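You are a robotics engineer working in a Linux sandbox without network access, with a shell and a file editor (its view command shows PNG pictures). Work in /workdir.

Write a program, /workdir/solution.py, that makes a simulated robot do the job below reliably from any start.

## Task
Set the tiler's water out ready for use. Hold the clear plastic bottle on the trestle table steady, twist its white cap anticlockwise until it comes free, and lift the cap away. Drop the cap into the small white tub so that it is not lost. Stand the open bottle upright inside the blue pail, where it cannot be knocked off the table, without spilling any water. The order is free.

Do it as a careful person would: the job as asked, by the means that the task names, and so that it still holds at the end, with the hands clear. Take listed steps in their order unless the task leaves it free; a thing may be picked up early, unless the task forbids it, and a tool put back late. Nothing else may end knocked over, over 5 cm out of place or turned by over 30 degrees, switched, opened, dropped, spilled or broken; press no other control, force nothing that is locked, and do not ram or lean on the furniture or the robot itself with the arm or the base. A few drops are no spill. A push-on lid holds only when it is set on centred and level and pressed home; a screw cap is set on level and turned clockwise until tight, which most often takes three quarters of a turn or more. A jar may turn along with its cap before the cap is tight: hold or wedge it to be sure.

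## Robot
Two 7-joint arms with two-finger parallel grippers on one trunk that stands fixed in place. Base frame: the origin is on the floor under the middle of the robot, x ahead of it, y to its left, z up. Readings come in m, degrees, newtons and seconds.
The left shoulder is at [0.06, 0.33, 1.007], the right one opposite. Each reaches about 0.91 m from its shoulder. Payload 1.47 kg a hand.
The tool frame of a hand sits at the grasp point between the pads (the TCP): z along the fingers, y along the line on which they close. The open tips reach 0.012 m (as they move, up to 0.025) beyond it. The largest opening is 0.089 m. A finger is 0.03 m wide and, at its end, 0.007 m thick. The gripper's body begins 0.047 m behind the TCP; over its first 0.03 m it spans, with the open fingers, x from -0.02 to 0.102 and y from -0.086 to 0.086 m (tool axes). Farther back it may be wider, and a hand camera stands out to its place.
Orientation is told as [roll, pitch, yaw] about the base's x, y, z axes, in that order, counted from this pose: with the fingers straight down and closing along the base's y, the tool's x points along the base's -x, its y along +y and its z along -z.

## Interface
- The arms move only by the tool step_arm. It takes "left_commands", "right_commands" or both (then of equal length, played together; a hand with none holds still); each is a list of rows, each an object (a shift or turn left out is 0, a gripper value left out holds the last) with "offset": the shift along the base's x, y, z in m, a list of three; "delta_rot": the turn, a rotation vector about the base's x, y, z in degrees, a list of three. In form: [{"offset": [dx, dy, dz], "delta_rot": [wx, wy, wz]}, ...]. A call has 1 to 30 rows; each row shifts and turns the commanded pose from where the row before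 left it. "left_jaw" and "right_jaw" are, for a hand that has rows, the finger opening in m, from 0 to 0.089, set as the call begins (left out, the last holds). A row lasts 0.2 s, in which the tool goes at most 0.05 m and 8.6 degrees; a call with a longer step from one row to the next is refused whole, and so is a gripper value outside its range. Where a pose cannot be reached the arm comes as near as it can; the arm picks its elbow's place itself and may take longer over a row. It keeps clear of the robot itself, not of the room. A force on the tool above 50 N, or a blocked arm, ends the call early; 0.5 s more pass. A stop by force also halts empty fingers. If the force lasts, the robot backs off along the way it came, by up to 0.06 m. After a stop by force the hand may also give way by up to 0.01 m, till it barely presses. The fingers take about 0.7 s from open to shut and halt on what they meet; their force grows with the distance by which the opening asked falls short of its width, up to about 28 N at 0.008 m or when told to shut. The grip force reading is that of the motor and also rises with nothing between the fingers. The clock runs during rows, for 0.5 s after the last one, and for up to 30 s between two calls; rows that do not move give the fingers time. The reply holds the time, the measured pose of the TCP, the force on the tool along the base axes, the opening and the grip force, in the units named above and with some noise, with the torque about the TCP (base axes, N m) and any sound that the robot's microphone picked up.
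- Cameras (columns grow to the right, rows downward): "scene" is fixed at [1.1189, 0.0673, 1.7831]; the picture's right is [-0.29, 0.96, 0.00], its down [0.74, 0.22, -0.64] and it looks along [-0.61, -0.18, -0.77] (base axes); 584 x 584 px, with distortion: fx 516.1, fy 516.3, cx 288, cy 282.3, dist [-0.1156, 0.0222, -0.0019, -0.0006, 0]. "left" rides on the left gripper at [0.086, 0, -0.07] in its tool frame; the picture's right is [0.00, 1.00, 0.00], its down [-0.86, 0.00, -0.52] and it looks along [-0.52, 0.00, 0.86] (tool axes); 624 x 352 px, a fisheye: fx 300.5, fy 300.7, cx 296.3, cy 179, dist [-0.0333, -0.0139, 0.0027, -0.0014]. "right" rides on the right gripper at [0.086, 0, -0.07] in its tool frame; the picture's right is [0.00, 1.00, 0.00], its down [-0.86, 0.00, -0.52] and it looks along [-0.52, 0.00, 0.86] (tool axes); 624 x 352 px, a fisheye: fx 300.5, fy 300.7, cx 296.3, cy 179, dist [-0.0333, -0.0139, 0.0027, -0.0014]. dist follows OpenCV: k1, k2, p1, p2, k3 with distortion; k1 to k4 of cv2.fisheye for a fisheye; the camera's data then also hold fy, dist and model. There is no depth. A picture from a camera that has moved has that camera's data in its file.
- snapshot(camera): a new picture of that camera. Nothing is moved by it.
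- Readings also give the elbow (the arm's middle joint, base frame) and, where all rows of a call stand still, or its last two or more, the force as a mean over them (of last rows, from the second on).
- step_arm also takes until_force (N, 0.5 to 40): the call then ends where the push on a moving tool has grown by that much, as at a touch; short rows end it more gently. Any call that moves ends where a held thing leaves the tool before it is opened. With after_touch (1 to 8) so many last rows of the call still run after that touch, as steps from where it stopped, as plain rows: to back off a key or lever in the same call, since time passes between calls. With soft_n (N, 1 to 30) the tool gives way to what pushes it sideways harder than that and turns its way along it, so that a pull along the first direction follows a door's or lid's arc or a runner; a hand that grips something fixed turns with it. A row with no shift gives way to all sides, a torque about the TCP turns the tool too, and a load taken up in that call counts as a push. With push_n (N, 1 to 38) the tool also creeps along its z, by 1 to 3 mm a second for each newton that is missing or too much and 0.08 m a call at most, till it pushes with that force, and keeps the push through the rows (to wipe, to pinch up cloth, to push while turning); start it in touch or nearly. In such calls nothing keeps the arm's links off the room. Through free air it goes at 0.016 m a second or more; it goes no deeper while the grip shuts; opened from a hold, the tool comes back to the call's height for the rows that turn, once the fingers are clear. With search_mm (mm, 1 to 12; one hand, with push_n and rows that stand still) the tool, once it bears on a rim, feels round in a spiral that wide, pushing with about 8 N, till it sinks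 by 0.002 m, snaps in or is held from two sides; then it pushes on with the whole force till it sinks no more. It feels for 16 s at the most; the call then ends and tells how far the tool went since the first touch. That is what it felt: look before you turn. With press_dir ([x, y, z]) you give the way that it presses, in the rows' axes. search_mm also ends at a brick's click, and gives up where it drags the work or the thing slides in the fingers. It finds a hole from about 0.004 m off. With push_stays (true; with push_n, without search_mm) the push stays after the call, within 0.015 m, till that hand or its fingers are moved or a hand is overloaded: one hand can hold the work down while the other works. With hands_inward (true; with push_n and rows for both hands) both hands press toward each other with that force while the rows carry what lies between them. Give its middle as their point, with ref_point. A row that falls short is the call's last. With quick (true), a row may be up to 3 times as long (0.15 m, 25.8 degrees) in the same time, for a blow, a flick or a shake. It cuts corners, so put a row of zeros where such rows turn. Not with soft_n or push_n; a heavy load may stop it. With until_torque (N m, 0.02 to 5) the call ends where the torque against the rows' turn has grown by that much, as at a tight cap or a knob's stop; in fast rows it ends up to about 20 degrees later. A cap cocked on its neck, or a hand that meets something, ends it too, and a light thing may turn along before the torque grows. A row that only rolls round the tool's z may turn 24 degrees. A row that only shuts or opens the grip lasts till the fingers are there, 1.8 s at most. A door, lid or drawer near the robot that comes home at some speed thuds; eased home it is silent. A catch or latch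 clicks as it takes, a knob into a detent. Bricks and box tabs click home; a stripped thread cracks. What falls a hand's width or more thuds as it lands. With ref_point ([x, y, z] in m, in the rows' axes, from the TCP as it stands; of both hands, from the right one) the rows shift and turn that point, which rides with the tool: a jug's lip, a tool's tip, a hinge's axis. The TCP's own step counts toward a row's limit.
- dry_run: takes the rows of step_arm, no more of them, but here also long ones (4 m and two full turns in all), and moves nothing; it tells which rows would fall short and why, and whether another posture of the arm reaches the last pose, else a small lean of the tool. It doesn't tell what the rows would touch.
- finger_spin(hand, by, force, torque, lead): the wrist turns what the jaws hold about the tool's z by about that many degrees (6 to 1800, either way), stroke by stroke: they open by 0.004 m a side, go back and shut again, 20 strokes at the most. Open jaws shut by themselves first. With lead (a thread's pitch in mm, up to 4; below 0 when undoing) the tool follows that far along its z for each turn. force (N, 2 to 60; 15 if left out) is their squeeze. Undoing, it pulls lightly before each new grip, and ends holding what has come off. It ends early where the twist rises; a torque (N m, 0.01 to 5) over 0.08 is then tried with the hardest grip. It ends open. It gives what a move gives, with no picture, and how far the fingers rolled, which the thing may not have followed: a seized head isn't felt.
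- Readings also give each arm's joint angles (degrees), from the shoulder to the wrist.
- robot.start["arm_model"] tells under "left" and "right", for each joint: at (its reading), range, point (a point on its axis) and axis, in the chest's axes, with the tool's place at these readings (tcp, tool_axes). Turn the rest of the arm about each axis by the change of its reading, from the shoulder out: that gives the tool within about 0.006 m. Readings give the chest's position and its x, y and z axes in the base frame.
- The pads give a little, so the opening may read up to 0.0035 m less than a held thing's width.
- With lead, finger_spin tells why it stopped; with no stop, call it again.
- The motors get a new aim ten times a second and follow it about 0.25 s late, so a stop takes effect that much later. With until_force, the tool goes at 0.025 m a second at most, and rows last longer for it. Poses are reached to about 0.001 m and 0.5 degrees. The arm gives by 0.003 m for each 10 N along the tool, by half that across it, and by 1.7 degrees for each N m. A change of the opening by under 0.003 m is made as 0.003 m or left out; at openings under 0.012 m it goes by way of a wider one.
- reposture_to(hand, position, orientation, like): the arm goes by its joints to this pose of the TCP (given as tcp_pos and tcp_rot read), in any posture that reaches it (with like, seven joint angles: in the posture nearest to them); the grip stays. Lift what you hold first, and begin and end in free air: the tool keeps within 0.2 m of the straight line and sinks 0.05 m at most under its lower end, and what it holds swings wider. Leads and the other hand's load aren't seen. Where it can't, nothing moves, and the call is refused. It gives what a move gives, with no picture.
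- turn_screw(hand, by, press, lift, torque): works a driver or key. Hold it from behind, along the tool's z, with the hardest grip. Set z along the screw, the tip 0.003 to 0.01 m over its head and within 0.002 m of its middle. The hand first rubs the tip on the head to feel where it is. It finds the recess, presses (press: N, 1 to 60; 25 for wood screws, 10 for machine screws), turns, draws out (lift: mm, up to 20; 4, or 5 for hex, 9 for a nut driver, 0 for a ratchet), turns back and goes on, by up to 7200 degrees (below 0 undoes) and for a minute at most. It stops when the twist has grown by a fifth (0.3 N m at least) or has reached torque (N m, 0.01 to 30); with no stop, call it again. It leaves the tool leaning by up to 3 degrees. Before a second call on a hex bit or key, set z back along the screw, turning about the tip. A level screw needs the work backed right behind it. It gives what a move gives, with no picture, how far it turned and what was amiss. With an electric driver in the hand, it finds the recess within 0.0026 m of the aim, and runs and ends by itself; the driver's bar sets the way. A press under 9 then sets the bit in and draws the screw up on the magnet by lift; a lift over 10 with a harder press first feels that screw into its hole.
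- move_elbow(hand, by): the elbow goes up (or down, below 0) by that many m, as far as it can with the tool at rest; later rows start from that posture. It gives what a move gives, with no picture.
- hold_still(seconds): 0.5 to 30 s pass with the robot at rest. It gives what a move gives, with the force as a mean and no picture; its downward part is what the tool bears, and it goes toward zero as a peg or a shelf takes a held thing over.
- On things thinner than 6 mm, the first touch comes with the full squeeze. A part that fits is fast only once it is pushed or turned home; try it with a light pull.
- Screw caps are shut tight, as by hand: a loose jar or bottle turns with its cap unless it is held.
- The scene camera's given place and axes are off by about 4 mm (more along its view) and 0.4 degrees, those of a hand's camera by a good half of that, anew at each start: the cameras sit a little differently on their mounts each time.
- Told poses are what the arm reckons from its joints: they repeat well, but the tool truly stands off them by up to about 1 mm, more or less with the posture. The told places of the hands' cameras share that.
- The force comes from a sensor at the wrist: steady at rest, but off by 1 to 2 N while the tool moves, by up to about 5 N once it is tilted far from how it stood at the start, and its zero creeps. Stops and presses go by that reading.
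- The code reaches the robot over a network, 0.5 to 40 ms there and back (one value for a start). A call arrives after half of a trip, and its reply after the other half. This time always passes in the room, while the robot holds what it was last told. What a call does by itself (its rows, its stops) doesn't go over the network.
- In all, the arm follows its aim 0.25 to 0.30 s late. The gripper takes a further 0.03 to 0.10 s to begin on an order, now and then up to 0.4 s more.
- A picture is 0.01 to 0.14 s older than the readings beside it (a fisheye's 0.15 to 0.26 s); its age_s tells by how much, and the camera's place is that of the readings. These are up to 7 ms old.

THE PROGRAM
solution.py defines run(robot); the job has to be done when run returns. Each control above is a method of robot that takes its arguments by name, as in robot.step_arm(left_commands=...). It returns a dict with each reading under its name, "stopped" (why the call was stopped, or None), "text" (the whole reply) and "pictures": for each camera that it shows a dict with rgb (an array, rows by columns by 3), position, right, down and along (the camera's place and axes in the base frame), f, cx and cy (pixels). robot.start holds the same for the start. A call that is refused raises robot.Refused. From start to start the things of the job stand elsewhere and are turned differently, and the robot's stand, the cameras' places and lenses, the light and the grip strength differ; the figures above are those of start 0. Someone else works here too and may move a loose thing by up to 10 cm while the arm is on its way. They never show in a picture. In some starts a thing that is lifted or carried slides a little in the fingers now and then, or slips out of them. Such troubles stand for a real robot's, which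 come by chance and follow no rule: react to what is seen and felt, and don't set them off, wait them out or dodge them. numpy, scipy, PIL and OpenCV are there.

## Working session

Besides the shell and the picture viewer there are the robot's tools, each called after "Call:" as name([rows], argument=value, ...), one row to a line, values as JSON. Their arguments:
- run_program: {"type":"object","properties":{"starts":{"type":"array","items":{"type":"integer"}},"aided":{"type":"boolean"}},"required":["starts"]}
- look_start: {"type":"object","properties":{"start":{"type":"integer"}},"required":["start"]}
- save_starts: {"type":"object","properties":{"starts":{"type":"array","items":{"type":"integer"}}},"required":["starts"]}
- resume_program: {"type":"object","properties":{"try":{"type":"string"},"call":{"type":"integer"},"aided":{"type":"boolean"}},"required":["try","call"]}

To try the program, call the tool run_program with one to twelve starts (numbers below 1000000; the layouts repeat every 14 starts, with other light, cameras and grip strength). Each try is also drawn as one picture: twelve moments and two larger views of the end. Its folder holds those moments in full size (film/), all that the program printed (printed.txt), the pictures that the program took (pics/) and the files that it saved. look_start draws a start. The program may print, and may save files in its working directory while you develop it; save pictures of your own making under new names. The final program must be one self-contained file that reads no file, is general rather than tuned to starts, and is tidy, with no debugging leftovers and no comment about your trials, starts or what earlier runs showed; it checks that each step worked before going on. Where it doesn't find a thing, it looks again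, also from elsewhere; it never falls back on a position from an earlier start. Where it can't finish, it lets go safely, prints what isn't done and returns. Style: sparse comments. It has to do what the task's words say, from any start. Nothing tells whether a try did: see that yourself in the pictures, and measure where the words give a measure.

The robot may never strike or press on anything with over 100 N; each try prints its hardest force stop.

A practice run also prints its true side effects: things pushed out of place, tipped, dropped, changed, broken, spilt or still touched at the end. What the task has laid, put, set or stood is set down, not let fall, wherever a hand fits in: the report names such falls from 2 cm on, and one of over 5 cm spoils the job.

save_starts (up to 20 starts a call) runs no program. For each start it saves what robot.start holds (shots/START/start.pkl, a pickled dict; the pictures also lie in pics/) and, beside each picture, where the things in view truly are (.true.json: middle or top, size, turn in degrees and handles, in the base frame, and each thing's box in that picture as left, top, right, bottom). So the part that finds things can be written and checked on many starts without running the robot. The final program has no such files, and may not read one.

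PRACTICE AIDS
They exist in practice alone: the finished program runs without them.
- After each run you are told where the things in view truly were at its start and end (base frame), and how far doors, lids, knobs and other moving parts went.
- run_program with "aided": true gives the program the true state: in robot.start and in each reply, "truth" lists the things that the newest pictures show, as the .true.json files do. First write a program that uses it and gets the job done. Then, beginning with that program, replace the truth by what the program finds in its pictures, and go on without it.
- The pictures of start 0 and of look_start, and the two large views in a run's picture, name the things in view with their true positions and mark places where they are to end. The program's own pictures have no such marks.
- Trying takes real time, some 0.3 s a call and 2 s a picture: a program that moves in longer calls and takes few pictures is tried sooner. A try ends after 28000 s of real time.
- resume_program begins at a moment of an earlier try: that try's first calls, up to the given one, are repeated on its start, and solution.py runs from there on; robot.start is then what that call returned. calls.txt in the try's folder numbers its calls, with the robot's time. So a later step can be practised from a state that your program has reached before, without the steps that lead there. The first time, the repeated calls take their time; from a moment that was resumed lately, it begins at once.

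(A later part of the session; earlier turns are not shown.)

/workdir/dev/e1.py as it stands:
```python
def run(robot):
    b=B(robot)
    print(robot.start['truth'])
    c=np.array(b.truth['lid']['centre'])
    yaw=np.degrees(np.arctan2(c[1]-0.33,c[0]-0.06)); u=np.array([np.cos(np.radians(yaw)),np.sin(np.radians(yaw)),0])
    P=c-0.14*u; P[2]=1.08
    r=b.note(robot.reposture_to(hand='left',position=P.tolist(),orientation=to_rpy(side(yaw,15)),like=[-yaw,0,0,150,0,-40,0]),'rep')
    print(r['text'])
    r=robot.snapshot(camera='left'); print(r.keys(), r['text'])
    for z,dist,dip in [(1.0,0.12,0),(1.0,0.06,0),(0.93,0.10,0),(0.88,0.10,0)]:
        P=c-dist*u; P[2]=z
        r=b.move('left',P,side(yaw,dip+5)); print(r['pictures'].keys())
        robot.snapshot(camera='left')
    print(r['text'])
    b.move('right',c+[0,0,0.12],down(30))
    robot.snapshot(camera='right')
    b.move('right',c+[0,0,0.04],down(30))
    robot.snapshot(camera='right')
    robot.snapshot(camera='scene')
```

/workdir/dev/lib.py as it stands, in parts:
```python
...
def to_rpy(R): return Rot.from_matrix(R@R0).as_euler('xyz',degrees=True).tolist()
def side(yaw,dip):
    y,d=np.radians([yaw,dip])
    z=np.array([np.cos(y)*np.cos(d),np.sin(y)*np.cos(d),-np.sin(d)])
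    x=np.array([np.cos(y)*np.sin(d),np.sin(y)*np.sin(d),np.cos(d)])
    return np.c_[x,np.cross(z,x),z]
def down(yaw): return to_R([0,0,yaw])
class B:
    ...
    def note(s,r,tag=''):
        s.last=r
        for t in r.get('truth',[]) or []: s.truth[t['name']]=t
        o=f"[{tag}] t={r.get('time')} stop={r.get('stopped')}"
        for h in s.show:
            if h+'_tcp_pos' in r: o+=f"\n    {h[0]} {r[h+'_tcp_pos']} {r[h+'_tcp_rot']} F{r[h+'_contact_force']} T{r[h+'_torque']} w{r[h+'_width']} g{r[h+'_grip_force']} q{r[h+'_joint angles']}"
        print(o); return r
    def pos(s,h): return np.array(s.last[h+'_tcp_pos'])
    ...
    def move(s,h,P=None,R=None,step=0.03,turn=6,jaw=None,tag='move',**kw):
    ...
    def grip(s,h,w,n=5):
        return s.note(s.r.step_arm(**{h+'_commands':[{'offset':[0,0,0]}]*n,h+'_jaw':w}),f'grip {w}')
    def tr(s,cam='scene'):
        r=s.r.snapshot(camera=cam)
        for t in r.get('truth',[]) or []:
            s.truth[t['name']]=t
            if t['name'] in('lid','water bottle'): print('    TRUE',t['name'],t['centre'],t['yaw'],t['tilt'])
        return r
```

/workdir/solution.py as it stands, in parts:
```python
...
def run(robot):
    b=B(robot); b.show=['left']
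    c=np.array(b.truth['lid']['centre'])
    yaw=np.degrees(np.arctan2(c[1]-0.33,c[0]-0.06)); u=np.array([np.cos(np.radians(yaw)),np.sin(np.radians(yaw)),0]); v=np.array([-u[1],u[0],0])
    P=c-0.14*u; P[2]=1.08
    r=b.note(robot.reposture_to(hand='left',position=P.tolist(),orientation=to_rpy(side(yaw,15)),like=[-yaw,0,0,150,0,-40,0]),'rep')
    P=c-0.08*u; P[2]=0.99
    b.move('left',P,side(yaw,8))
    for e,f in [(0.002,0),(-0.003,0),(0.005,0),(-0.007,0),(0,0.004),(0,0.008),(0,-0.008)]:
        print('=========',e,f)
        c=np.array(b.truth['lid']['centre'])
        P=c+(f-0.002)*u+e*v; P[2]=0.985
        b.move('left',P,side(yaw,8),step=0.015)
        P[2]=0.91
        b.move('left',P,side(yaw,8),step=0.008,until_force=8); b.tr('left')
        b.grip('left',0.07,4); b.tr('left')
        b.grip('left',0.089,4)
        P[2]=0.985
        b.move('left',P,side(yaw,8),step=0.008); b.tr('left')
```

```bash
cd /workdir; d=$(ls -d runs/* | tail -1); echo $d; cut -c1-105 $d/printed.txt | grep -v 'TRUE water' | grep -v 'stop=None'
```

```text
runs/005_start3
    l [0.367, 0.1378, 1.2333] [0.1, -0.1, 0.0] F[0.0, 0.0, 0.0] T[0.0, 0.0, 0.0] w0.0888 g0.1 q[63.2, -15
    r [0.3572, -0.1614, 1.2278] [0.1, -0.1, 0.0] F[0.0, 0.0, 0.0] T[0.0, 0.0, 0.0] w0.0888 g0.0 q[69.0, -
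    l [0.5025, 0.035, 1.0798] [0.4, 75.0, 146.6] F[0.0, 0.2, -0.3] T[0.06, 0.02, -0.09] w0.0888 g0.1 q[35
    l [0.5522, 0.0015, 0.9906] [1.4, 82.2, 147.6] F[-0.5, 0.1, 0.2] T[0.09, 0.06, -0.06] w0.0888 g0.1 q[3
========= 0.002 0
    l [0.6189, -0.0411, 0.9842] [-2.7, 81.7, 143.5] F[-0.4, 0.2, 0.0] T[0.07, 0.04, -0.07] w0.0888 g0.1 q
    l [0.6185, -0.0399, 0.9103] [1.8, 82.0, 148.2] F[-0.9, -1.2, 1.2] T[0.0, 0.09, -0.12] w0.0888 g0.6 q[
    TRUE lid [0.621, -0.04, 1.035] 149.0 1
    l [0.6182, -0.0397, 0.9109] [1.7, 82.1, 148.2] F[-1.3, -0.3, 2.2] T[0.03, 0.03, -0.09] w0.0788 g24.1 
    TRUE lid [0.625, -0.041, 1.036] 150.0 1
    l [0.6184, -0.0403, 0.9105] [1.9, 82.0, 148.3] F[-0.7, -0.2, 0.2] T[0.08, 0.11, -0.17] w0.0888 g1.0 q
    l [0.6189, -0.0398, 0.9855] [-2.2, 82.0, 144.3] F[0.1, 0.5, -0.2] T[0.06, 0.04, -0.14] w0.0888 g0.0 q
    TRUE lid [0.619, -0.043, 1.035] 150.0 0
========= -0.003 0
    l [0.6151, -0.0439, 0.9849] [1.5, 82.0, 148.0] F[0.5, 0.6, -0.1] T[0.06, 0.05, -0.18] w0.0888 g0.1 q[
    l [0.6166, -0.0438, 0.9098] [-1.0, 82.0, 145.0] F[0.9, 1.8, 0.7] T[0.1, -0.05, -0.12] w0.0888 g0.8 q[
    TRUE lid [0.619, -0.044, 1.035] 150.0 0
    l [0.6162, -0.0438, 0.9104] [-1.9, 82.2, 144.2] F[-0.2, 1.2, 0.8] T[0.04, -0.14, -0.07] w0.0788 g23.7
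    TRUE lid [0.621, -0.048, 1.035] 150.0 1
    l [0.6163, -0.0437, 0.9103] [-1.9, 82.2, 144.1] F[0.7, 1.5, 0.5] T[0.07, 0.02, -0.13] w0.0888 g0.8 q[
    l [0.6154, -0.0456, 0.9853] [1.7, 81.8, 148.1] F[-0.2, 0.0, -0.1] T[0.08, 0.02, -0.05] w0.0884 g0.1 q
    TRUE lid [0.619, -0.043, 1.035] 150.0 0
========= 0.005 0
    l [0.6199, -0.0375, 0.9843] [1.9, 81.8, 148.2] F[-0.3, 0.1, -0.2] T[0.06, 0.03, -0.07] w0.0884 g0.1 q
[move] t=29.6 stop=stopped in row 6 (left hand): the force on the tool changed by as much as was asked; t
    l [0.6196, -0.0394, 0.9534] [0.9, 82.3, 147.0] F[-0.8, -1.0, 0.8] T[0.04, 0.08, -0.07] w0.0888 g1.2 q
    TRUE lid [0.621, -0.041, 1.035] 150.0 1
    l [0.6198, -0.0385, 0.9548] [2.1, 82.3, 148.0] F[-1.4, -1.2, 2.8] T[-0.19, 0.1, -0.11] w0.076 g24.6 q
    TRUE lid [0.628, -0.039, 1.036] 150.0 2
    l [0.62, -0.038, 0.953] [-1.1, 81.9, 145.4] F[-0.7, -1.0, 1.0] T[-0.03, 0.04, -0.1] w0.0888 g0.3 q[32
    l [0.6202, -0.0371, 0.9853] [-0.9, 82.2, 145.1] F[0.1, 0.4, -0.3] T[0.06, 0.03, -0.14] w0.0888 g0.1 q
    TRUE lid [0.619, -0.044, 1.035] 149.0 0
========= -0.007 0
    l [0.6131, -0.048, 0.9841] [-0.5, 82.2, 145.8] F[0.2, 0.8, -0.2] T[0.06, 0.03, -0.18] w0.0888 g0.1 q[
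[move] t=37.8 stop=stopped in row 6 (left hand): the force on the tool changed by as much as was asked; t
    l [0.6145, -0.0483, 0.9588] [-2.0, 82.1, 144.6] F[1.4, 1.1, 0.9] T[0.12, 0.01, -0.16] w0.0888 g0.4 q[
    TRUE lid [0.618, -0.045, 1.035] 149.0 0
    l [0.6139, -0.0489, 0.961] [-0.6, 82.2, 145.6] F[0.1, 2.2, 3.0] T[0.14, -0.02, -0.15] w0.0732 g16.6 q
    TRUE lid [0.618, -0.054, 1.036] 149.0 2
    l [0.6134, -0.0489, 0.9585] [1.4, 82.0, 147.6] F[0.2, 1.1, 0.2] T[0.07, -0.03, -0.08] w0.0888 g0.2 q[
    l [0.6133, -0.049, 0.9851] [2.0, 82.0, 148.1] F[-0.3, 0.4, -0.2] T[0.05, 0.02, -0.11] w0.0888 g0.1 q[
    TRUE lid [0.619, -0.043, 1.035] 149.0 0
========= 0 0.004
    l [0.6207, -0.0446, 0.9847] [-1.6, 82.1, 145.0] F[0.0, 0.4, -0.1] T[0.06, 0.04, -0.14] w0.0888 g0.0 q
[move] t=46.8 stop=stopped in row 10 (left hand): the force on the tool changed by as much as was asked; 
    l [0.6202, -0.0441, 0.9227] [-1.7, 81.9, 144.6] F[-0.6, 0.4, -1.0] T[0.05, 0.01, -0.08] w0.0888 g0.0 
    TRUE lid [0.619, -0.044, 1.035] 149.0 0
    l [0.6202, -0.0442, 0.9239] [-0.2, 82.1, 146.0] F[-1.7, 0.0, 2.4] T[-0.06, 0.05, -0.1] w0.0788 g23.6 
    TRUE lid [0.622, -0.044, 1.035] 150.0 1
    l [0.6201, -0.0444, 0.9231] [-0.8, 81.5, 145.4] F[-1.3, 0.5, 1.7] T[0.09, 0.09, -0.12] w0.0884 g0.7 q
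    l [0.6217, -0.0436, 0.9844] [0.0, 82.3, 146.2] F[0.0, 0.6, 0.6] T[0.08, 0.08, -0.16] w0.0884 g0.1 q[3
    TRUE lid [0.618, -0.043, 1.035] 150.0 0
========= 0 0.008
    l [0.6224, -0.0469, 0.9852] [-0.3, 81.9, 146.0] F[0.4, 0.3, -0.3] T[0.05, 0.03, -0.15] w0.0884 g0.1 q
[move] t=55.6 stop=stopped in row 7 (left hand): the force on the tool changed by as much as was asked; t
    l [0.6232, -0.0466, 0.9488] [-0.2, 81.8, 146.1] F[-0.8, 1.1, 0.0] T[0.04, 0.0, -0.16] w0.0884 g0.4 q[
    TRUE lid [0.618, -0.043, 1.035] 150.0 0
    l [0.6227, -0.0465, 0.9499] [0.0, 82.0, 146.3] F[-1.2, 0.9, 2.0] T[0.01, 0.0, -0.17] w0.0784 g23.7 q[
    TRUE lid [0.621, -0.044, 1.035] 150.0 0
    l [0.6234, -0.0463, 0.9487] [0.0, 81.9, 146.2] F[-0.5, 0.6, 0.5] T[0.09, 0.08, -0.11] w0.0888 g0.5 q[
    l [0.6225, -0.0467, 0.9853] [-0.2, 82.1, 146.6] F[-0.1, 0.2, -0.3] T[0.06, 0.01, -0.1] w0.0888 g0.0 q
    TRUE lid [0.618, -0.043, 1.035] 150.0 0
========= 0 -0.008
    l [0.6102, -0.0372, 0.9857] [-0.1, 82.1, 146.2] F[-0.1, 0.1, -0.6] T[0.03, -0.02, -0.09] w0.0888 g0.0
    l [0.6093, -0.0376, 0.9094] [0.0, 82.1, 146.2] F[0.0, 0.3, -0.1] T[0.06, 0.04, -0.11] w0.0888 g0.0 q[
    TRUE lid [0.618, -0.043, 1.035] 150.0 0
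    l [0.6085, -0.0373, 0.9101] [-0.2, 82.5, 146.0] F[-0.6, 0.3, 2.0] T[-0.06, -0.17, -0.15] w0.0788 g23.
    TRUE lid [0.621, -0.044, 1.035] 151.0 0
    l [0.6086, -0.0371, 0.9092] [-0.7, 82.0, 145.5] F[0.0, 0.4, -0.3] T[0.04, 0.01, -0.13] w0.0884 g0.0 q
    l [0.6102, -0.0368, 0.985] [2.8, 82.0, 149.0] F[0.1, 0.6, -0.2] T[0.06, 0.03, -0.16] w0.0884 g0.1 q[3
    TRUE lid [0.618, -0.044, 1.035] 151.0 0
```

```bash
cd /workdir; ls . dev runs; cat dev/lib.py | head -5
```

```text
.:
dev
pics
runs
shots
solution.py
start0

dev:
common.py
e1.py
e2.py
e3.py
e4.py
kin.py
lib.py
mos.py

runs:
002_start0
003_start0
004_start0
005_start3
import numpy as np, cv2
from scipy.spatial.transform import Rotation as Rot
R0=np.diag([-1.,1,-1])
def to_R(rpy): return Rot.from_euler('xyz',rpy,degrees=True).as_matrix()@R0
def to_rpy(R): return Rot.from_matrix(R@R0).as_euler('xyz',degrees=True).tolist()
```

```bash
cd /workdir; cat > dev/e5.py <<'E'
import json
LOG=[]
def look(b,tag,*cams):
    for cam in cams:
        r=b.r.snapshot(camera=cam)
        for t in r.get('truth',[]) or []:
            o=b.truth.get(t['name'])
            if o and t['name'] in ('water bottle','batch tub','mixing pail') and tag[:2]!='pl' and np.linalg.norm(np.subtract(o['centre'],t['centre']))>0.008: print('MOVED',tag,t['name'],o['centre'],t['centre'])
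            b.truth[t['name']]=t
        LOG.append(dict(tag=tag,cam=cam,pos=r['pictures'][cam]['position'].tolist(),truth=dict(b.truth),seen=[t['name'] for t in r['truth']]))
        json.dump(LOG,open('log.json','w'))
def T(b,n): return np.array(b.truth[n]['centre'])
def set_down(b,depth,base):
    b.move('left',b.pos('left')-[0,0,depth],step=0.004,until_force=5,tag='touch')
    for i in range(6):
        if b.last['left_contact_force'][2]-base>-0.5: break
        b.move('left',b.pos('left')-[0,0,0.001],tag='press')
def run(robot):
    b=B(robot); b.show=['left','right']
    tub=T(b,'batch tub')
    b.move('right',[0.42,-0.33,1.12],down(0),step=0.04)
    look(b,'survey','right','left','scene')
    c=T(b,'lid')
    yaw=np.degrees(np.arctan2(c[1]-0.33,c[0]-0.06)); u=np.array([np.cos(np.radians(yaw)),np.sin(np.radians(yaw)),0])
    P=c-0.14*u; P[2]=1.11
    b.note(robot.reposture_to(hand='left',position=P.tolist(),orientation=to_rpy(side(yaw,20)),like=[-yaw,-15,0,150,0,-30,0]),'rep')
    b.show=['left']
    look(b,'far','left')
    for i in range(3):
        c=T(b,'lid'); P=c-0.09*u; P[2]=1.0
        b.move('left',P,side(yaw,8)); look(b,'near','left')
        if np.linalg.norm(c-T(b,'lid'))<0.005: break
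    c=T(b,'lid'); P=c-0.004*u; P[2]=0.985
    b.move('left',P,side(yaw,8),step=0.015); look(b,'astride','left')
    base=b.last['left_contact_force'][2]
    P[2]=0.91
    b.move('left',P,side(yaw,8),step=0.005,until_force=8)
    b.grip('left',0.07,4); look(b,'pl_gripped','scene','right')
    edge={0:.52,1:.52,2:.565,3:.52,4:.57,5:.52,6:.57,7:.52,8:.52,9:.475,10:.52,11:.52,12:.52,13:.475}
    c=T(b,'lid')
    lever=b.truth.get('breaker lever')
    tub=T(b,'batch tub'); pail=T(b,'mixing pail')
    ex=min(tub[0]-0.085,pail[0]-0.08,c[0]-0.085)
    X,Y=np.meshgrid(np.arange(ex+0.06,0.75,0.005),np.arange(-0.4,0.2,0.005))
    cost=np.hypot(X-c[0],Y-c[1])+20*np.maximum(0,np.hypot(X-0.06,Y+0.33)-0.615)+30*np.maximum(0,0.13-np.hypot(X-tub[0],Y-tub[1]))
    k=np.argmin(cost); d=np.array([X.flat[k]-c[0],Y.flat[k]-c[1],0]); print('shift',d)
    if np.linalg.norm(d)>0.005:
        b.move('left',b.pos('left')+[0,0,0.008],step=0.004,tag='lift')
        b.move('left',b.pos('left')+d,step=0.015,tag='shift')
        set_down(b,0.014,base)
    look(b,'pl_set','scene')
    c=T(b,'lid'); b.show=['right','left']
    ry=np.degrees(np.arctan2(c[1]+0.33,c[0]-0.06))
    b.move('right',c+[0,0,0.058],down(ry-25),step=0.035,tag='overcap'); look(b,'cap0','right')
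    b.move('right',c+[0,0,0.058],down(ry-115),step=0.035,turn=8,tag='overcap'); look(b,'cap1','right')
    b.move('right',c+[0,0,0.0135],step=0.008,jaw=0.055,tag='oncap'); look(b,'cap2','right')
    r=b.note(robot.finger_spin(hand='right',by=-900,force=25,torque=1.0,lead=-3),'spin'); print(r['fingers rolled'],r['strokes'])
    b.move('right',b.pos('right')+[0,0,0.025],step=0.005,until_force=8,tag='liftcap'); look(b,'off','right')
    b.show=['right']
    tub=T(b,'batch tub'); ty=np.degrees(np.arctan2(tub[1]+0.33,tub[0]-0.06))
    P=tub.copy(); P[2]=b.pos('right')[2]; P[:2]=b.pos('right')[:2]+(tub[:2]-b.pos('right')[:2])*0.7
    b.move('right',P,down(-10),tag='totub')
    for i in range(3):
        tub=T(b,'batch tub')
        b.move('right',[tub[0],tub[1],0.87],down(-30),tag='overtub'); look(b,'tub','right','scene')
        if np.linalg.norm(tub-T(b,'batch tub'))<0.005: break
    b.move('right',[tub[0],tub[1],0.785],step=0.01,until_force=8,tag='intub')
    b.grip('right',0.05,3)
    b.move('right',[tub[0],tub[1],0.87],tag='out'); look(b,'dropped','right')
    b.move('right',[0.45,-0.3,1.0],down(0),tag='away'); look(b,'away','right','scene')
    b.show=['left']
    b.move('left',b.pos('left')+[0,0,0.15],step=0.015,tag='liftbottle')
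    for i in range(3):
        pail=T(b,'mixing pail'); py=np.degrees(np.arctan2(pail[1]-0.33,pail[0]-0.06))
        py=min(py,-15); u=np.array([np.cos(np.radians(py)),np.sin(np.radians(py)),0])
        P=pail-0.006*u; P[2]=b.pos('left')[2]
        b.move('left',P,side(py,8),step=0.015,turn=3,tag='carry'); look(b,'pl_over','right','scene','left')
        if np.linalg.norm(pail-T(b,'mixing pail'))<0.005: break
        print('MOVED pail at carry',pail,T(b,'mixing pail'))
    b.move('left',b.pos('left')-[0,0,0.12],step=0.012,tag='lower')
    set_down(b,0.04,base)
    b.grip('left',0.089,4)
    b.move('left',b.pos('left')-0.003*u+[0,0,0.075],step=0.008,tag='up')
    b.move('left',b.pos('left')-0.1*u+[0,0,0.03],step=0.02,tag='back')
    look(b,'pl_end','left','right','scene')
E
cat dev/lib.py dev/e5.py > solution.py
```

```text
(no output)
```

Call:
run_program(starts=[0,1,2,3,4,5], aided=true)

```text
start 0: the program ran to its end; ended at 95 s after 55 calls; force stops 0; side effects: none; picture: runs/006_start0/film.png
truly, at the start (base frame, m): water bottle middle [0.605, -0.02, 0.881], turned -153.0 degrees; lid middle [0.605, -0.02, 1.035], turned -153.0 degrees; batch tub middle [0.609, -0.457, 0.763], turned 143.0 degrees; mixing pail middle [0.599, 0.252, 0.79], turned -90.0 degrees
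truly, at the end (base frame, m): water bottle middle [0.6, 0.252, 0.885], turned -135.0 degrees; lid middle [0.608, -0.455, 0.735], turned -99.0 degrees; batch tub middle [0.609, -0.457, 0.763], turned 143.0 degrees; mixing pail middle [0.599, 0.252, 0.79], turned -90.0 degrees
truly, parts that move: breaker lever turns from 0 (shut) to 9 (open) degrees: -0 at the start, -0 to -0 on the way, -0 at the end; scoring lever turns from 0 (shut) to 45 (open) degrees: -0 at the start, -0 to -0 on the way, -0 at the end; mitre guide turns from 0 (shut) to 45 (open) degrees: 0 at the start, 0 to 0 on the way, 0 at the end; scoring wheel turns from 0 (shut) to 360 (open) degrees: -0 at the start, -0 to -0 on the way, -0 at the end; cutter carriage slides from 0 (shut) to 645 (open) mm: 0 at the start, 0 to 0 on the way, 0 at the end; nipper handle turns from 0 (shut) to 12 (open) degrees: -0 at the start, -0 to -0 on the way, -0 at the end; oil spray button slides from 0 (shut) to 4 (open) mm: -0 at the start, -0 to -0 on the way, -0 at the end
2, 0.03, 0.02] w0.0324 g28.0 q[3.4, 24.6, -18.9, 102.2, 9.7, 54.8, -169.6]
[intub] t=69.3 stop=None
    r [0.6085, -0.457, 0.785] [0.1, 0.2, -29.8] F[0.2, 0.1, 0.3] T[-0.02, 0.02, 0.01] w0.0324 g28.0 q[2.8, 32.8, -17.7, 105.3, 13.8, 44.1, -172.4]
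[grip 0.05] t=70.6 stop=None
    r [0.6087, -0.457, 0.7849] [0.1, 0.2, -29.8] F[0.2, 0.2, 0.4] T[-0.04, 0.02, 0.01] w0.0504 g0.1 q[2.8, 32.8, -17.7, 105.3, 13.8, 44.1, -172.4]
[out] t=71.8 stop=None
    r [0.6085, -0.4569, 0.87] [0.1, 0.2, -29.8] F[0.5, 0.0, -0.3] T[-0.01, 0.06, 0.01] w0.0504 g0.1 q[3.4, 24.5, -18.8, 102.4, 9.6, 54.8, -169.6]
[away] t=74.2 stop=None
    r [0.4502, -0.3002, 1.0003] [-0.3, -0.1, -0.3] F[0.1, 0.1, 0.2] T[0.01, 0.01, 0.02] w0.0504 g0.1 q[15.0, -16.5, -9.5, 128.2, -3.2, 68.1, -172.6]
[liftbottle] t=77.0 stop=None
    l [0.5864, -0.0219, 1.0597] [-0.7, 82.1, 146.1] F[-0.1, 0.1, -6.6] T[0.02, 0.02, 0.02] w0.0763 g18.1 q[34.2, 16.9, 0.2, 132.1, 1.6, -51.1, -1.0]
[carry] t=81.3 stop=None
    l [0.5945, 0.2544, 1.0599] [-0.9, 82.0, 164.2] F[0.1, 0.1, -6.3] T[0.02, 0.06, 0.02] w0.0763 g17.2 q[13.4, 4.2, -13.6, 150.3, -17.9, -57.7, 8.5]
[lower] t=84.1 stop=None
    l [0.5943, 0.2542, 0.9399] [-0.8, 82.0, 164.4] F[-0.1, 0.1, -6.1] T[0.02, 0.07, 0.01] w0.0763 g17.2 q[14.5, 30.4, -13.7, 146.7, -13.1, -79.9, 7.5]
[touch] t=86.5 stop=stopped in row 10 (left hand): the force on the tool changed by as much as was asked; the commanded pose now lies on the row's line, as far along as the tool got
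    l [0.5944, 0.2541, 0.9144] [-0.8, 82.1, 164.3] F[0.2, -0.1, -3.5] T[0.0, -0.02, -0.01] w0.0763 g17.6 q[14.0, 36.2, -12.7, 144.6, -12.1, -83.7, 7.2]
[press] t=87.2 stop=None
    l [0.5944, 0.254, 0.9144] [-0.9, 82.1, 164.2] F[-0.6, 0.0, -1.8] T[0.02, 0.05, 0.01] w0.0763 g18.2 q[14.0, 36.2, -12.7, 144.6, -12.1, -83.7, 7.2]
[press] t=88.0 stop=None
    l [0.5941, 0.254, 0.9144] [-1.2, 82.2, 163.9] F[-1.3, -0.1, 1.7] T[0.02, 0.0, 0.01] w0.0763 g18.5 q[14.0, 36.3, -12.7, 144.5, -12.0, -83.8, 7.2]
[grip 0.089] t=90.3 stop=None
    l [0.5938, 0.2538, 0.9144] [-1.1, 82.1, 164.0] F[0.0, 0.3, 0.2] T[0.0, 0.03, -0.01] w0.0888 g0.0 q[14.0, 36.2, -12.6, 144.6, -12.0, -83.8, 7.1]
[up] t=92.9 stop=None
    l [0.5906, 0.2552, 0.9874] [-1.2, 82.1, 164.0] F[-0.1, 0.1, 0.2] T[0.0, 0.01, 0.01] w0.0888 g0.1 q[14.5, 19.4, -14.2, 150.0, -15.0, -72.5, 7.3]
[back] t=94.6 stop=None
    l [0.4942, 0.2807, 1.0172] [-1.2, 82.1, 163.9] F[-0.5, 0.5, 0.1] T[-0.02, -0.01, -0.02] w0.0888 g0.0 q[11.5, 0.4, -17.7, 169.6, -21.9, -72.8, 3.7]

start 1: the program ran to its end; ended at 98 s after 55 calls; force stops 0; side effects: none; picture: runs/006_start1/film.png
truly, at the start (base frame, m): water bottle middle [0.615, 0.059, 0.881], turned 111.0 degrees; lid middle [0.615, 0.059, 1.035], turned 111.0 degrees; batch tub middle [0.647, -0.171, 0.763], turned 93.0 degrees; mixing pail middle [0.637, 0.289, 0.79], turned -75.0 degrees
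truly, at the end (base frame, m): water bottle middle [0.637, 0.288, 0.885], turned 122.0 degrees; lid middle [0.647, -0.168, 0.735], turned 166.0 degrees; batch tub middle [0.647, -0.171, 0.763], turned 93.0 degrees; mixing pail middle [0.637, 0.289, 0.79], turned -75.0 degrees; oil spray button middle [0.83, 0.63, 0.949], slid to -0.0 (shut 0.0, open 0.004)
truly, parts that move: breaker lever turns from 0 (shut) to 9 (open) degrees: -0 at the start, -0 to -0 on the way, -0 at the end; oil spray button slides from 0 (shut) to 4 (open) mm: -0 at the start, -0 to -0 on the way, -0 at the end; nipper handle turns from 0 (shut) to 12 (open) degrees: -0 at the start, -0 to -0 on the way, -0 at the end
1] w0.0324 g28.0 q[10.9, 31.9, 5.3, 89.3, -3.1, 59.0, -132.9]
[intub] t=72.5 stop=None
    r [0.6466, -0.1713, 0.7848] [-0.1, 0.2, -30.0] F[0.3, 0.2, -0.1] T[-0.03, 0.04, 0.02] w0.0324 g27.3 q[12.5, 39.0, 3.2, 92.7, -2.6, 48.5, -133.3]
[grip 0.05] t=73.8 stop=None
    r [0.6466, -0.1713, 0.7847] [-0.1, 0.2, -30.0] F[0.3, 0.2, -0.1] T[-0.03, 0.06, 0.02] w0.0504 g0.1 q[12.5, 39.0, 3.2, 92.7, -2.6, 48.6, -133.3]
[out] t=75.1 stop=None
    r [0.647, -0.1706, 0.8704] [0.1, 0.0, -30.1] F[0.0, 0.4, -0.3] T[-0.04, -0.01, 0.01] w0.0504 g0.1 q[11.8, 31.8, 4.3, 89.4, -2.5, 58.8, -133.2]
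[away] t=77.6 stop=None
    r [0.4498, -0.3004, 0.9991] [0.2, 0.1, -0.2] F[0.4, 0.2, -0.1] T[-0.03, 0.05, 0.01] w0.0504 g0.1 q[5.6, -16.2, -1.2, 128.2, -0.2, 68.0, -175.3]
[liftbottle] t=80.2 stop=None
    l [0.5872, -0.0273, 1.0607] [-0.2, 82.0, 153.6] F[-0.5, 0.0, -6.4] T[0.02, 0.01, 0.02] w0.0764 g16.7 q[41.8, 18.1, -0.5, 129.6, 19.3, -51.0, -10.1]
[carry] t=85.1 stop=None
    l [0.631, 0.2897, 1.0606] [-2.2, 82.1, 162.9] F[-0.1, 0.2, -6.3] T[0.04, 0.03, -0.03] w0.0764 g16.9 q[8.7, 10.4, -16.8, 141.7, -27.5, -57.5, 15.2]
[lower] t=87.7 stop=None
    l [0.6309, 0.2896, 0.9412] [1.1, 82.1, 166.1] F[-0.2, 0.1, -6.5] T[0.02, 0.02, -0.01] w0.0764 g17.0 q[9.5, 33.4, -16.2, 138.8, -20.5, -76.7, 11.6]
[touch] t=90.2 stop=stopped in row 10 (left hand): the force on the tool changed by as much as was asked; the commanded pose now lies on the row's line, as far along as the tool got
    l [0.6315, 0.2889, 0.9152] [1.0, 82.1, 166.0] F[-0.3, 0.1, -4.0] T[0.03, -0.01, -0.05] w0.0764 g16.6 q[8.9, 38.7, -15.0, 136.8, -19.1, -79.9, 10.8]
[press] t=90.9 stop=None
    l [0.6311, 0.289, 0.9152] [1.0, 82.3, 166.0] F[0.5, -0.5, -2.2] T[0.02, -0.07, -0.03] w0.0764 g17.1 q[8.9, 38.8, -15.0, 136.8, -19.1, -80.2, 10.8]
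[press] t=91.6 stop=None
    l [0.6312, 0.2887, 0.9151] [0.3, 82.2, 165.3] F[-0.2, -0.7, 1.1] T[0.06, -0.05, -0.03] w0.0764 g17.1 q[9.0, 38.8, -15.0, 136.8, -19.0, -80.0, 10.7]
[grip 0.089] t=94.2 stop=None
    l [0.6313, 0.2887, 0.9151] [0.4, 82.2, 165.4] F[-0.3, 0.0, -0.4] T[0.01, -0.08, 0.01] w0.0888 g0.1 q[9.0, 38.7, -15.0, 136.8, -19.0, -80.0, 10.7]
[up] t=96.7 stop=None
    l [0.6282, 0.2898, 0.9881] [0.3, 82.2, 165.3] F[-0.2, 0.1, -0.3] T[0.0, -0.07, -0.01] w0.0888 g0.0 q[9.4, 23.7, -16.7, 141.5, -23.1, -70.1, 12.4]
[back] t=98.5 stop=None
    l [0.5313, 0.3158, 1.018] [0.3, 82.2, 165.3] F[-0.1, 0.4, -0.1] T[0.01, -0.03, -0.06] w0.0888 g0.0 q[5.9, 6.5, -21.3, 160.7, -31.9, -72.1, 9.1]

start 2: the program ran to its end; ended at 107 s after 64 calls; force stops 2, the hardest at 76 N; side effects: batch tub was pushed out of place; pail blue was pushed out of place; picture: runs/006_start2/film.png
truly, at the start (base frame, m): water bottle middle [0.653, 0.059, 0.881], turned -178.0 degrees; lid middle [0.653, 0.059, 1.035], turned -178.0 degrees; batch tub middle [0.652, -0.176, 0.763], turned 36.0 degrees; mixing pail middle [0.671, 0.244, 0.79], turned -113.0 degrees
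truly, at the end (base frame, m): water bottle middle [0.689, 0.487, 0.881], turned -172.0 degrees; lid middle [0.593, -0.404, 0.735], turned -95.0 degrees; batch tub middle [0.585, -0.405, 0.763], turned 13.0 degrees; mixing pail middle [0.699, 0.609, 0.79], turned -110.0 degrees; mitre guide middle [0.739, -0.634, 0.78], turned to 0.0 degrees (shut 0.0, open 45.0); oil spray button middle [0.88, 0.68, 0.949], slid to -0.0 (shut 0.0, open 0.004); work glove middle [0.72, 0.722, 0.735]; oil spray middle [0.88, 0.68, 0.832], turned -90.0 degrees; nipper handle middle [0.915, 0.484, 0.733], turned to -0.0 degrees (shut 0.0, open 12.0); tile nippers middle [0.931, 0.497, 0.733], turned -28.0 degrees; filling spatula middle [0.661, -0.821, 0.735], turned -55.0 degrees
truly, parts that move: breaker lever turns from 0 (shut) to 9 (open) degrees: -0 at the start, -0 to -0 on the way, -0 at the end; mitre guide turns from 0 (shut) to 45 (open) degrees: 0 at the start, 0 to 0 on the way, 0 at the end; scoring lever turns from 0 (shut) to 45 (open) degrees: -0 at the start, -0 to -0 on the way, -0 at the end; scoring wheel turns from 0 (shut) to 360 (open) degrees: -0 at the start, -0 to -0 on the way, -0 at the end; nipper handle turns from 0 (shut) to 12 (open) degrees: -0 at the start, -0 to -0 on the way, -0 at the end; oil spray button slides from 0 (shut) to 4 (open) mm: -0 at the start, -0 to -0 on the way, -0 at the end
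.04] w0.0752 g16.5 q[78.5, 83.7, -66.7, 61.9, 25.3, -10.2, 39.7]
[carry] t=87.1 stop=None
    l [0.6624, 0.1423, 0.9453] [-9.1, 81.3, 153.5] F[0.7, -0.2, -6.9] T[-0.03, -0.02, 0.0] w0.0752 g17.6 q[63.9, 54.6, -58.6, 129.4, -4.1, -67.4, 44.2]
[carry] t=89.0 stop=None
    l [0.6649, 0.2462, 0.945] [-1.2, 81.9, 163.9] F[0.4, -0.6, -6.9] T[0.0, -0.04, 0.07] w0.0756 g17.0 q[50.7, 55.4, -59.5, 130.5, -11.8, -77.1, 47.1]
MOVED pail at carry [0.671 0.244 0.79 ] [0.68  0.364 0.79 ]
[carry] t=91.3 stop=None
    l [0.6744, 0.3647, 0.945] [-1.3, 81.9, 163.8] F[0.8, -0.4, -6.7] T[-0.02, -0.02, 0.0] w0.0756 g17.3 q[31.6, 60.5, -61.2, 121.6, -22.4, -86.7, 51.9]
MOVED pail at carry [0.68  0.364 0.79 ] [0.69  0.483 0.79 ]
[carry] t=94.0 stop=None
    l [0.6847, 0.4852, 0.9454] [0.4, 81.8, 165.5] F[0.6, 0.0, -7.0] T[-0.02, -0.04, -0.03] w0.0752 g17.3 q[11.2, 66.6, -61.1, 104.4, -29.2, -91.2, 57.6]
MOVED pail at carry [0.69  0.483 0.79 ] [0.699 0.602 0.79 ]
[lower] t=96.6 stop=stopped in row 10 (left hand): the force on the tool passed its limit at 64 N (the readings are from after the stop); the commanded pose is now the measured one
    l [0.6883, 0.486, 0.8784] [-1.0, 84.7, 163.5] F[1.3, -0.2, -6.9] T[-0.02, -0.04, -0.01] w0.0745 g18.7 q[6.4, 75.6, -53.5, 98.4, -21.2, -93.7, 51.9]
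[touch] t=98.1 stop=stopped in row 4 (left hand): the force on the tool changed by as much as was asked; the commanded pose now lies on the row's line, as far along as the tool got
    l [0.6886, 0.4865, 0.8737] [-1.8, 84.7, 162.8] F[0.9, 0.3, -4.0] T[0.01, -0.01, -0.02] w0.0745 g18.2 q[6.0, 76.0, -52.9, 97.9, -21.1, -93.5, 51.3]
[press] t=98.8 stop=None
    l [0.6879, 0.4863, 0.8739] [-3.1, 84.9, 161.5] F[1.6, 0.6, -2.0] T[0.02, -0.05, 0.01] w0.0749 g18.8 q[6.1, 76.0, -52.8, 98.1, -20.9, -93.7, 51.1]
[press] t=99.6 stop=None
    l [0.6884, 0.4864, 0.8738] [-1.7, 84.7, 162.9] F[1.7, 0.8, 1.2] T[-0.01, 0.04, -0.04] w0.0745 g18.6 q[6.0, 76.0, -52.9, 97.9, -21.2, -93.5, 51.3]
[grip 0.089] t=102.0 stop=None
    l [0.6884, 0.4865, 0.8737] [-1.4, 84.7, 163.2] F[0.7, -0.1, -0.3] T[-0.01, -0.04, 0.0] w0.0889 g0.1 q[6.0, 75.9, -52.8, 98.0, -21.2, -93.5, 51.3]
[up] t=104.5 stop=None
    l [0.6844, 0.4872, 0.9465] [-1.6, 84.6, 163.0] F[0.6, -0.2, -0.5] T[-0.01, -0.06, 0.0] w0.0889 g0.1 q[9.3, 67.1, -58.7, 103.2, -27.3, -92.8, 55.6]
[back] t=107.0 stop=None
    l [0.5888, 0.5137, 0.977] [-1.4, 84.7, 163.1] F[0.5, 0.0, -0.4] T[-0.02, -0.04, -0.02] w0.0889 g0.1 q[-3.9, 45.5, -45.1, 121.8, -48.5, -94.7, 35.7]

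start 3: the program ran to its end; ended at 99 s after 55 calls; force stops 0; side effects: bottle a broken; picture: runs/006_start3/film.png
truly, at the start (base frame, m): water bottle middle [0.619, -0.043, 0.881], turned 149.0 degrees; lid middle [0.619, -0.043, 1.035], turned 149.0 degrees; batch tub middle [0.606, -0.391, 0.763], turned 56.0 degrees; mixing pail middle [0.64, 0.35, 0.79], turned -24.0 degrees
truly, at the end (base frame, m): water bottle middle [0.64, 0.352, 0.885], turned 168.0 degrees; lid middle [0.605, -0.394, 0.735], turned -153.0 degrees; batch tub middle [0.606, -0.391, 0.763], turned 56.0 degrees; mixing pail middle [0.64, 0.35, 0.79], turned -24.0 degrees; oil spray button middle [0.83, 0.68, 0.949], slid to -0.0 (shut 0.0, open 0.004); nipper handle middle [0.865, 0.484, 0.733], turned to -0.0 degrees (shut 0.0, open 12.0)
truly, parts that move: breaker lever turns from 0 (shut) to 9 (open) degrees: -0 at the start, -0 to -0 on the way, -0 at the end; scoring lever turns from 0 (shut) to 45 (open) degrees: -0 at the start, -0 to -0 on the way, -0 at the end; mitre guide turns from 0 (shut) to 45 (open) degrees: 0 at the start, 0 to 0 on the way, 0 at the end; scoring wheel turns from 0 (shut) to 360 (open) degrees: -0 at the start, -0 to -0 on the way, -0 at the end; cutter carriage slides from 0 (shut) to 645 (open) mm: 0 at the start, 0 to 0 on the way, 0 at the end; nipper handle turns from 0 (shut) to 12 (open) degrees: -0 at the start, -0 to -0 on the way, -0 at the end; oil spray button slides from 0 (shut) to 4 (open) mm: -0 at the start, -0 to -0 on the way, -0 at the end
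02] w0.0324 g28.1 q[12.7, 22.3, -21.2, 105.9, 9.5, 53.4, -162.7]
[intub] t=71.8 stop=None
    r [0.6051, -0.391, 0.784] [-0.3, -0.1, -30.0] F[0.2, 0.3, 0.0] T[-0.04, 0.03, 0.0] w0.0324 g27.9 q[11.6, 30.7, -19.3, 109.3, 14.1, 42.4, -165.7]
[grip 0.05] t=73.3 stop=None
    r [0.6052, -0.391, 0.7839] [-0.3, 0.0, -30.0] F[0.4, 0.1, 0.1] T[-0.01, 0.06, 0.0] w0.05 g0.1 q[11.6, 30.8, -19.3, 109.3, 14.1, 42.4, -165.7]
[out] t=74.5 stop=None
    r [0.6054, -0.391, 0.87] [-0.3, -0.1, -30.0] F[0.3, 0.0, -0.6] T[0.01, 0.04, 0.0] w0.05 g0.0 q[12.4, 22.1, -20.8, 106.2, 9.1, 53.4, -162.5]
[away] t=76.7 stop=None
    r [0.4509, -0.2995, 0.9997] [-0.1, 0.2, 0.0] F[0.3, -0.4, -0.6] T[0.06, 0.06, -0.01] w0.05 g0.1 q[23.3, -16.7, -17.0, 127.8, -5.2, 68.5, -171.0]
[liftbottle] t=79.6 stop=None
    l [0.5979, -0.0468, 1.0596] [-0.9, 82.2, 145.6] F[0.1, 0.2, -6.5] T[0.11, 0.08, -0.1] w0.0748 g18.1 q[34.8, 20.3, 1.9, 126.8, 4.0, -49.5, -3.0]
[carry] t=85.5 stop=None
    l [0.6335, 0.3526, 1.0601] [0.0, 82.1, 164.8] F[0.2, 0.0, -6.5] T[0.06, 0.04, -0.1] w0.0748 g17.7 q[-2.7, 13.4, -17.2, 136.9, -41.1, -60.3, 22.7]
[lower] t=88.2 stop=None
    l [0.6332, 0.3531, 0.9407] [0.5, 82.2, 165.4] F[-0.1, 0.2, -6.5] T[0.06, 0.05, -0.08] w0.0748 g17.5 q[-1.3, 35.0, -16.5, 135.1, -31.6, -77.6, 14.0]
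[touch] t=90.7 stop=stopped in row 10 (left hand): the force on the tool changed by as much as was asked; the commanded pose now lies on the row's line, as far along as the tool got
    l [0.633, 0.3533, 0.9148] [0.4, 82.3, 165.3] F[-0.1, 0.2, -4.1] T[0.08, 0.01, -0.13] w0.0748 g17.8 q[-1.9, 40.1, -15.4, 133.4, -30.1, -80.6, 12.4]
[press] t=91.5 stop=None
    l [0.6331, 0.3532, 0.9148] [0.4, 82.3, 165.3] F[-0.6, 0.2, -2.3] T[0.09, 0.03, -0.12] w0.0748 g17.3 q[-1.9, 40.0, -15.4, 133.4, -30.1, -80.5, 12.5]
[press] t=92.2 stop=None
    l [0.6329, 0.3532, 0.9148] [0.0, 82.4, 164.9] F[-1.2, -0.1, 1.1] T[0.1, 0.04, -0.11] w0.0748 g17.6 q[-1.9, 40.1, -15.4, 133.4, -30.1, -80.6, 12.4]
[grip 0.089] t=94.7 stop=None
    l [0.6329, 0.3532, 0.9148] [0.1, 82.3, 165.0] F[0.0, 0.2, -0.1] T[0.07, 0.01, -0.1] w0.0884 g0.0 q[-1.9, 40.1, -15.4, 133.4, -30.0, -80.6, 12.4]
[up] t=97.2 stop=None
    l [0.6295, 0.3542, 0.9881] [-0.1, 82.3, 164.9] F[-0.5, 0.8, -0.2] T[0.04, -0.02, -0.17] w0.0884 g0.0 q[-1.7, 25.7, -17.2, 137.8, -34.9, -71.7, 16.2]
[back] t=99.0 stop=None
    l [0.5334, 0.3789, 1.0174] [-0.1, 82.3, 164.8] F[0.1, 0.3, -0.3] T[0.05, -0.01, -0.13] w0.0884 g0.1 q[-6.4, 10.7, -23.2, 154.7, -46.7, -74.4, 14.2]

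start 4: the program ran to its end; ended at 96 s after 58 calls; force stops 4, the hardest at 106 N; side effects: batch tub was pushed out of place; bottle a is still touched; bottle a/cap was dropped, not set down; picture: runs/006_start4/film.png
truly, at the start (base frame, m): water bottle middle [0.692, 0.004, 0.881], turned 128.0 degrees; lid middle [0.692, 0.004, 1.035], turned 128.0 degrees; batch tub middle [0.713, -0.237, 0.763], turned -30.0 degrees; mixing pail middle [0.678, 0.209, 0.79], turned -141.0 degrees
truly, at the end (base frame, m): water bottle middle [0.532, -0.218, 0.874], turned -176.0 degrees; lid middle [0.746, -0.363, 0.735], turned -106.0 degrees; batch tub middle [0.762, -0.386, 0.763], turned 13.0 degrees; mixing pail middle [0.678, 0.209, 0.79], turned -141.0 degrees; mitre guide middle [0.739, -0.684, 0.78], turned to 0.0 degrees (shut 0.0, open 45.0); scoring wheel middle [1.04, -0.499, 0.866], turned to -0.0 degrees (shut 0.0, open 360.0); scoring lever middle [1.04, -0.504, 1.068], turned to -0.0 degrees (shut 0.0, open 45.0); tile cutter middle [1.006, -0.24, 0.808], turned -90.0 degrees; marked tile middle [1.04, -0.157, 0.775], turned -90.0 degrees
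truly, parts that move: breaker lever turns from 0 (shut) to 9 (open) degrees: -0 at the start, -0 to -0 on the way, -0 at the end; mitre guide turns from 0 (shut) to 45 (open) degrees: 0 at the start, 0 to 0 on the way, 0 at the end; scoring wheel turns from 0 (shut) to 360 (open) degrees: -0 at the start, -0 to -0 on the way, -0 at the end; scoring lever turns from 0 (shut) to 45 (open) degrees: -0 at the start, -0 to -0 on the way, -0 at the end; cutter carriage slides from 0 (shut) to 645 (open) mm: 0 at the start, 0 to 0 on the way, 0 at the end
F[-0.8, 0.1, 1.6] T[-0.01, -0.01, 0.0] w0.0506 g0.0 q[-4.2, 60.4, -3.7, 25.5, 8.4, 102.0, -156.0]
[out] t=77.2 stop=None
    r [0.7165, -0.3656, 0.952] [1.6, 9.8, -29.0] F[0.6, 0.8, 16.0] T[0.24, 1.0, -0.1] w0.0506 g0.1 q[-4.7, 62.6, -3.1, 21.9, 8.3, 103.9, -155.8]
[away] t=78.7 stop=stopped in row 4 (left hand): the force on the tool passed its limit at 65 N (the readings are from after the stop); the commanded pose is now the measured one
    r [0.6832, -0.3805, 0.9618] [0.8, 3.4, -23.1] F[0.9, -1.1, 3.0] T[0.13, 0.04, -0.04] w0.0506 g0.1 q[-7.3, 35.0, 3.0, 68.6, 0.2, 79.5, -161.6]
[liftbottle] t=81.8 stop=stopped in row 10 (left hand): the arm was blocked; the commanded pose is now the measured one
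    l [0.6276, -0.3682, 0.9566] [-19.1, 78.9, 131.1] F[-1.9, 2.1, -5.1] T[-0.09, 0.15, -0.03] w0.0752 g18.6 q[68.9, 85.9, -68.8, 36.0, -3.6, 5.9, 71.2]
[carry] t=84.6 stop=stopped in row 11 (right hand): the force on the tool passed its limit at 54 N (the readings are from after the stop); the commanded pose is now the measured one
    l [0.6154, -0.2662, 0.9458] [-34.8, 72.5, 114.5] F[1.3, -4.9, -9.2] T[0.22, 0.23, 0.11] w0.0755 g18.1 q[87.3, 73.7, -69.0, 83.9, -10.6, -19.4, 65.4]
[lower] t=88.2 stop=stopped in row 10 (left hand): the held thing left the tool; the commanded pose is now the measured one
    l [0.6209, -0.2617, 0.8525] [-43.8, 73.7, 106.1] F[-1.2, 1.9, -1.0] T[0.11, 0.12, -0.03] w0.0742 g14.6 q[87.3, 93.3, -75.4, 79.4, 6.7, -21.2, 67.4]
[touch] t=89.3 stop=stopped in row 3 (left hand): the force on the tool changed by as much as was asked; the commanded pose now lies on the row's line, as far along as the tool got
    l [0.6214, -0.2618, 0.8524] [-44.1, 73.7, 105.9] F[-0.6, 1.4, 0.5] T[0.05, 0.03, -0.03] w0.0742 g13.8 q[87.2, 93.4, -75.4, 79.2, 7.1, -21.1, 67.1]
[press] t=90.1 stop=None
    l [0.6213, -0.2617, 0.8524] [-44.2, 73.7, 105.8] F[-0.8, 1.1, 2.6] T[0.1, 0.05, 0.03] w0.0742 g13.9 q[87.2, 93.4, -75.5, 79.3, 7.2, -21.1, 67.1]
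[grip 0.089] t=91.7 stop=None
    l [0.6209, -0.2614, 0.8518] [-43.7, 73.6, 106.3] F[-2.2, 1.2, 3.1] T[0.09, 0.23, 0.02] w0.089 g0.1 q[87.2, 93.3, -75.2, 79.4, 7.0, -21.2, 67.0]
[up] t=94.2 stop=None
    l [0.6177, -0.2608, 0.9259] [-44.2, 73.7, 105.8] F[-0.9, 0.7, 0.6] T[0.04, 0.09, 0.0] w0.089 g0.0 q[88.5, 80.8, -72.1, 84.3, -0.7, -21.5, 62.5]
[back] t=96.0 stop=None
    l [0.521, -0.235, 0.9573] [-44.3, 73.8, 105.6] F[-2.0, 0.2, 2.5] T[0.09, 0.12, 0.05] w0.089 g0.0 q[109.0, 73.7, -75.6, 109.3, 1.1, -25.3, 59.4]

start 5: the program ran to its end; ended at 94 s after 55 calls; force stops 0; side effects: none; picture: runs/006_start5/film.png
truly, at the start (base frame, m): water bottle middle [0.647, -0.023, 0.881], turned 133.0 degrees; lid middle [0.647, -0.023, 1.035], turned 133.0 degrees; batch tub middle [0.634, -0.285, 0.763], turned -43.0 degrees; mixing pail middle [0.624, 0.207, 0.79], turned 113.0 degrees
truly, at the end (base frame, m): water bottle middle [0.624, 0.206, 0.885], turned 149.0 degrees; lid middle [0.633, -0.286, 0.735], turned -170.0 degrees; batch tub middle [0.634, -0.285, 0.763], turned -43.0 degrees; mixing pail middle [0.624, 0.207, 0.79], turned 113.0 degrees
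truly, parts that move: breaker lever turns from 0 (shut) to 9 (open) degrees: -0 at the start, -0 to -0 on the way, -0 at the end; mitre guide turns from 0 (shut) to 45 (open) degrees: 0 at the start, 0 to 0 on the way, 0 at the end; scoring wheel turns from 0 (shut) to 360 (open) degrees: -0 at the start, -0 to -0 on the way, -0 at the end; nipper handle turns from 0 (shut) to 12 (open) degrees: -0 at the start, -0 to -0 on the way, -0 at the end
0.04, 0.03, 0.0] w0.0324 g27.3 q[18.5, 26.5, -16.4, 99.1, 9.0, 55.4, -151.5]
[intub] t=69.3 stop=None
    r [0.6335, -0.2858, 0.7843] [0.2, 0.0, -29.9] F[0.2, -0.3, 0.3] T[0.05, 0.05, 0.0] w0.0324 g27.9 q[18.0, 34.4, -15.5, 102.4, 12.6, 44.8, -153.9]
[grip 0.05] t=70.6 stop=None
    r [0.6335, -0.2858, 0.7843] [0.2, 0.0, -30.4] F[0.2, -0.3, 0.3] T[0.05, 0.04, 0.01] w0.0504 g0.1 q[18.1, 34.4, -15.6, 102.4, 12.6, 44.9, -153.5]
[out] t=71.9 stop=None
    r [0.6348, -0.2851, 0.8705] [0.2, 0.0, -30.4] F[0.2, -0.2, 0.3] T[0.04, 0.03, 0.0] w0.0504 g0.1 q[18.4, 26.6, -16.3, 98.9, 8.9, 55.7, -151.0]
[away] t=74.0 stop=None
    r [0.449, -0.3003, 0.9991] [0.0, 0.0, 0.3] F[0.4, -0.3, 0.1] T[0.05, 0.07, 0.02] w0.0504 g0.0 q[23.4, -17.3, -17.1, 128.5, -5.4, 68.1, -171.2]
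[liftbottle] t=76.6 stop=None
    l [0.5982, -0.0414, 1.06] [-0.2, 81.9, 148.5] F[2.3, 1.3, -8.9] T[-0.21, -0.26, -0.35] w0.0751 g16.8 q[33.7, 19.9, 4.7, 127.1, 9.2, -49.4, -6.7]
[carry] t=80.5 stop=None
    l [0.6185, 0.2079, 1.0613] [0.1, 82.0, 165.2] F[1.7, 1.2, -8.4] T[-0.08, -0.24, -0.23] w0.0751 g16.8 q[15.0, 8.0, -5.7, 144.9, -6.9, -55.2, 4.0]
[lower] t=83.1 stop=None
    l [0.6185, 0.2083, 0.9409] [0.1, 82.1, 165.2] F[1.9, 1.0, -8.5] T[-0.09, -0.21, -0.24] w0.0751 g17.1 q[14.3, 31.5, -4.7, 141.4, -5.0, -75.0, 3.1]
[touch] t=85.5 stop=stopped in row 10 (left hand): the force on the tool changed by as much as was asked; the commanded pose now lies on the row's line, as far along as the tool got
    l [0.6181, 0.2079, 0.9151] [0.1, 82.2, 165.2] F[2.2, 0.6, -6.2] T[-0.12, -0.32, -0.25] w0.0751 g16.9 q[14.1, 36.9, -4.3, 139.5, -4.7, -78.7, 2.9]
[press] t=86.2 stop=None
    l [0.6183, 0.2078, 0.9151] [0.0, 82.1, 165.1] F[1.3, 0.8, -4.0] T[-0.08, -0.25, -0.23] w0.0751 g16.3 q[14.1, 36.9, -4.3, 139.4, -4.6, -78.6, 2.9]
[press] t=87.0 stop=None
    l [0.6182, 0.2077, 0.9151] [-0.4, 82.2, 164.7] F[1.1, 0.9, -0.4] T[-0.13, -0.38, -0.26] w0.0751 g17.1 q[14.2, 36.9, -4.3, 139.4, -4.6, -78.7, 2.9]
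[grip 0.089] t=89.3 stop=None
    l [0.6181, 0.2078, 0.915] [-0.3, 82.2, 164.8] F[2.3, 1.4, -2.1] T[-0.12, -0.3, -0.31] w0.0888 g0.0 q[14.1, 36.9, -4.3, 139.5, -4.6, -78.7, 2.9]
[up] t=91.8 stop=None
    l [0.6152, 0.2089, 0.988] [-0.3, 82.2, 164.8] F[1.9, 1.2, -1.8] T[-0.1, -0.25, -0.28] w0.0888 g0.2 q[14.1, 21.6, -4.7, 144.5, -5.7, -68.5, 3.1]
[back] t=93.6 stop=None
    l [0.5179, 0.235, 1.0176] [-0.3, 82.2, 164.8] F[2.4, 1.4, -2.0] T[-0.12, -0.28, -0.31] w0.0888 g0.0 q[13.0, 3.5, -5.7, 165.1, -8.0, -70.9, 1.9]
```

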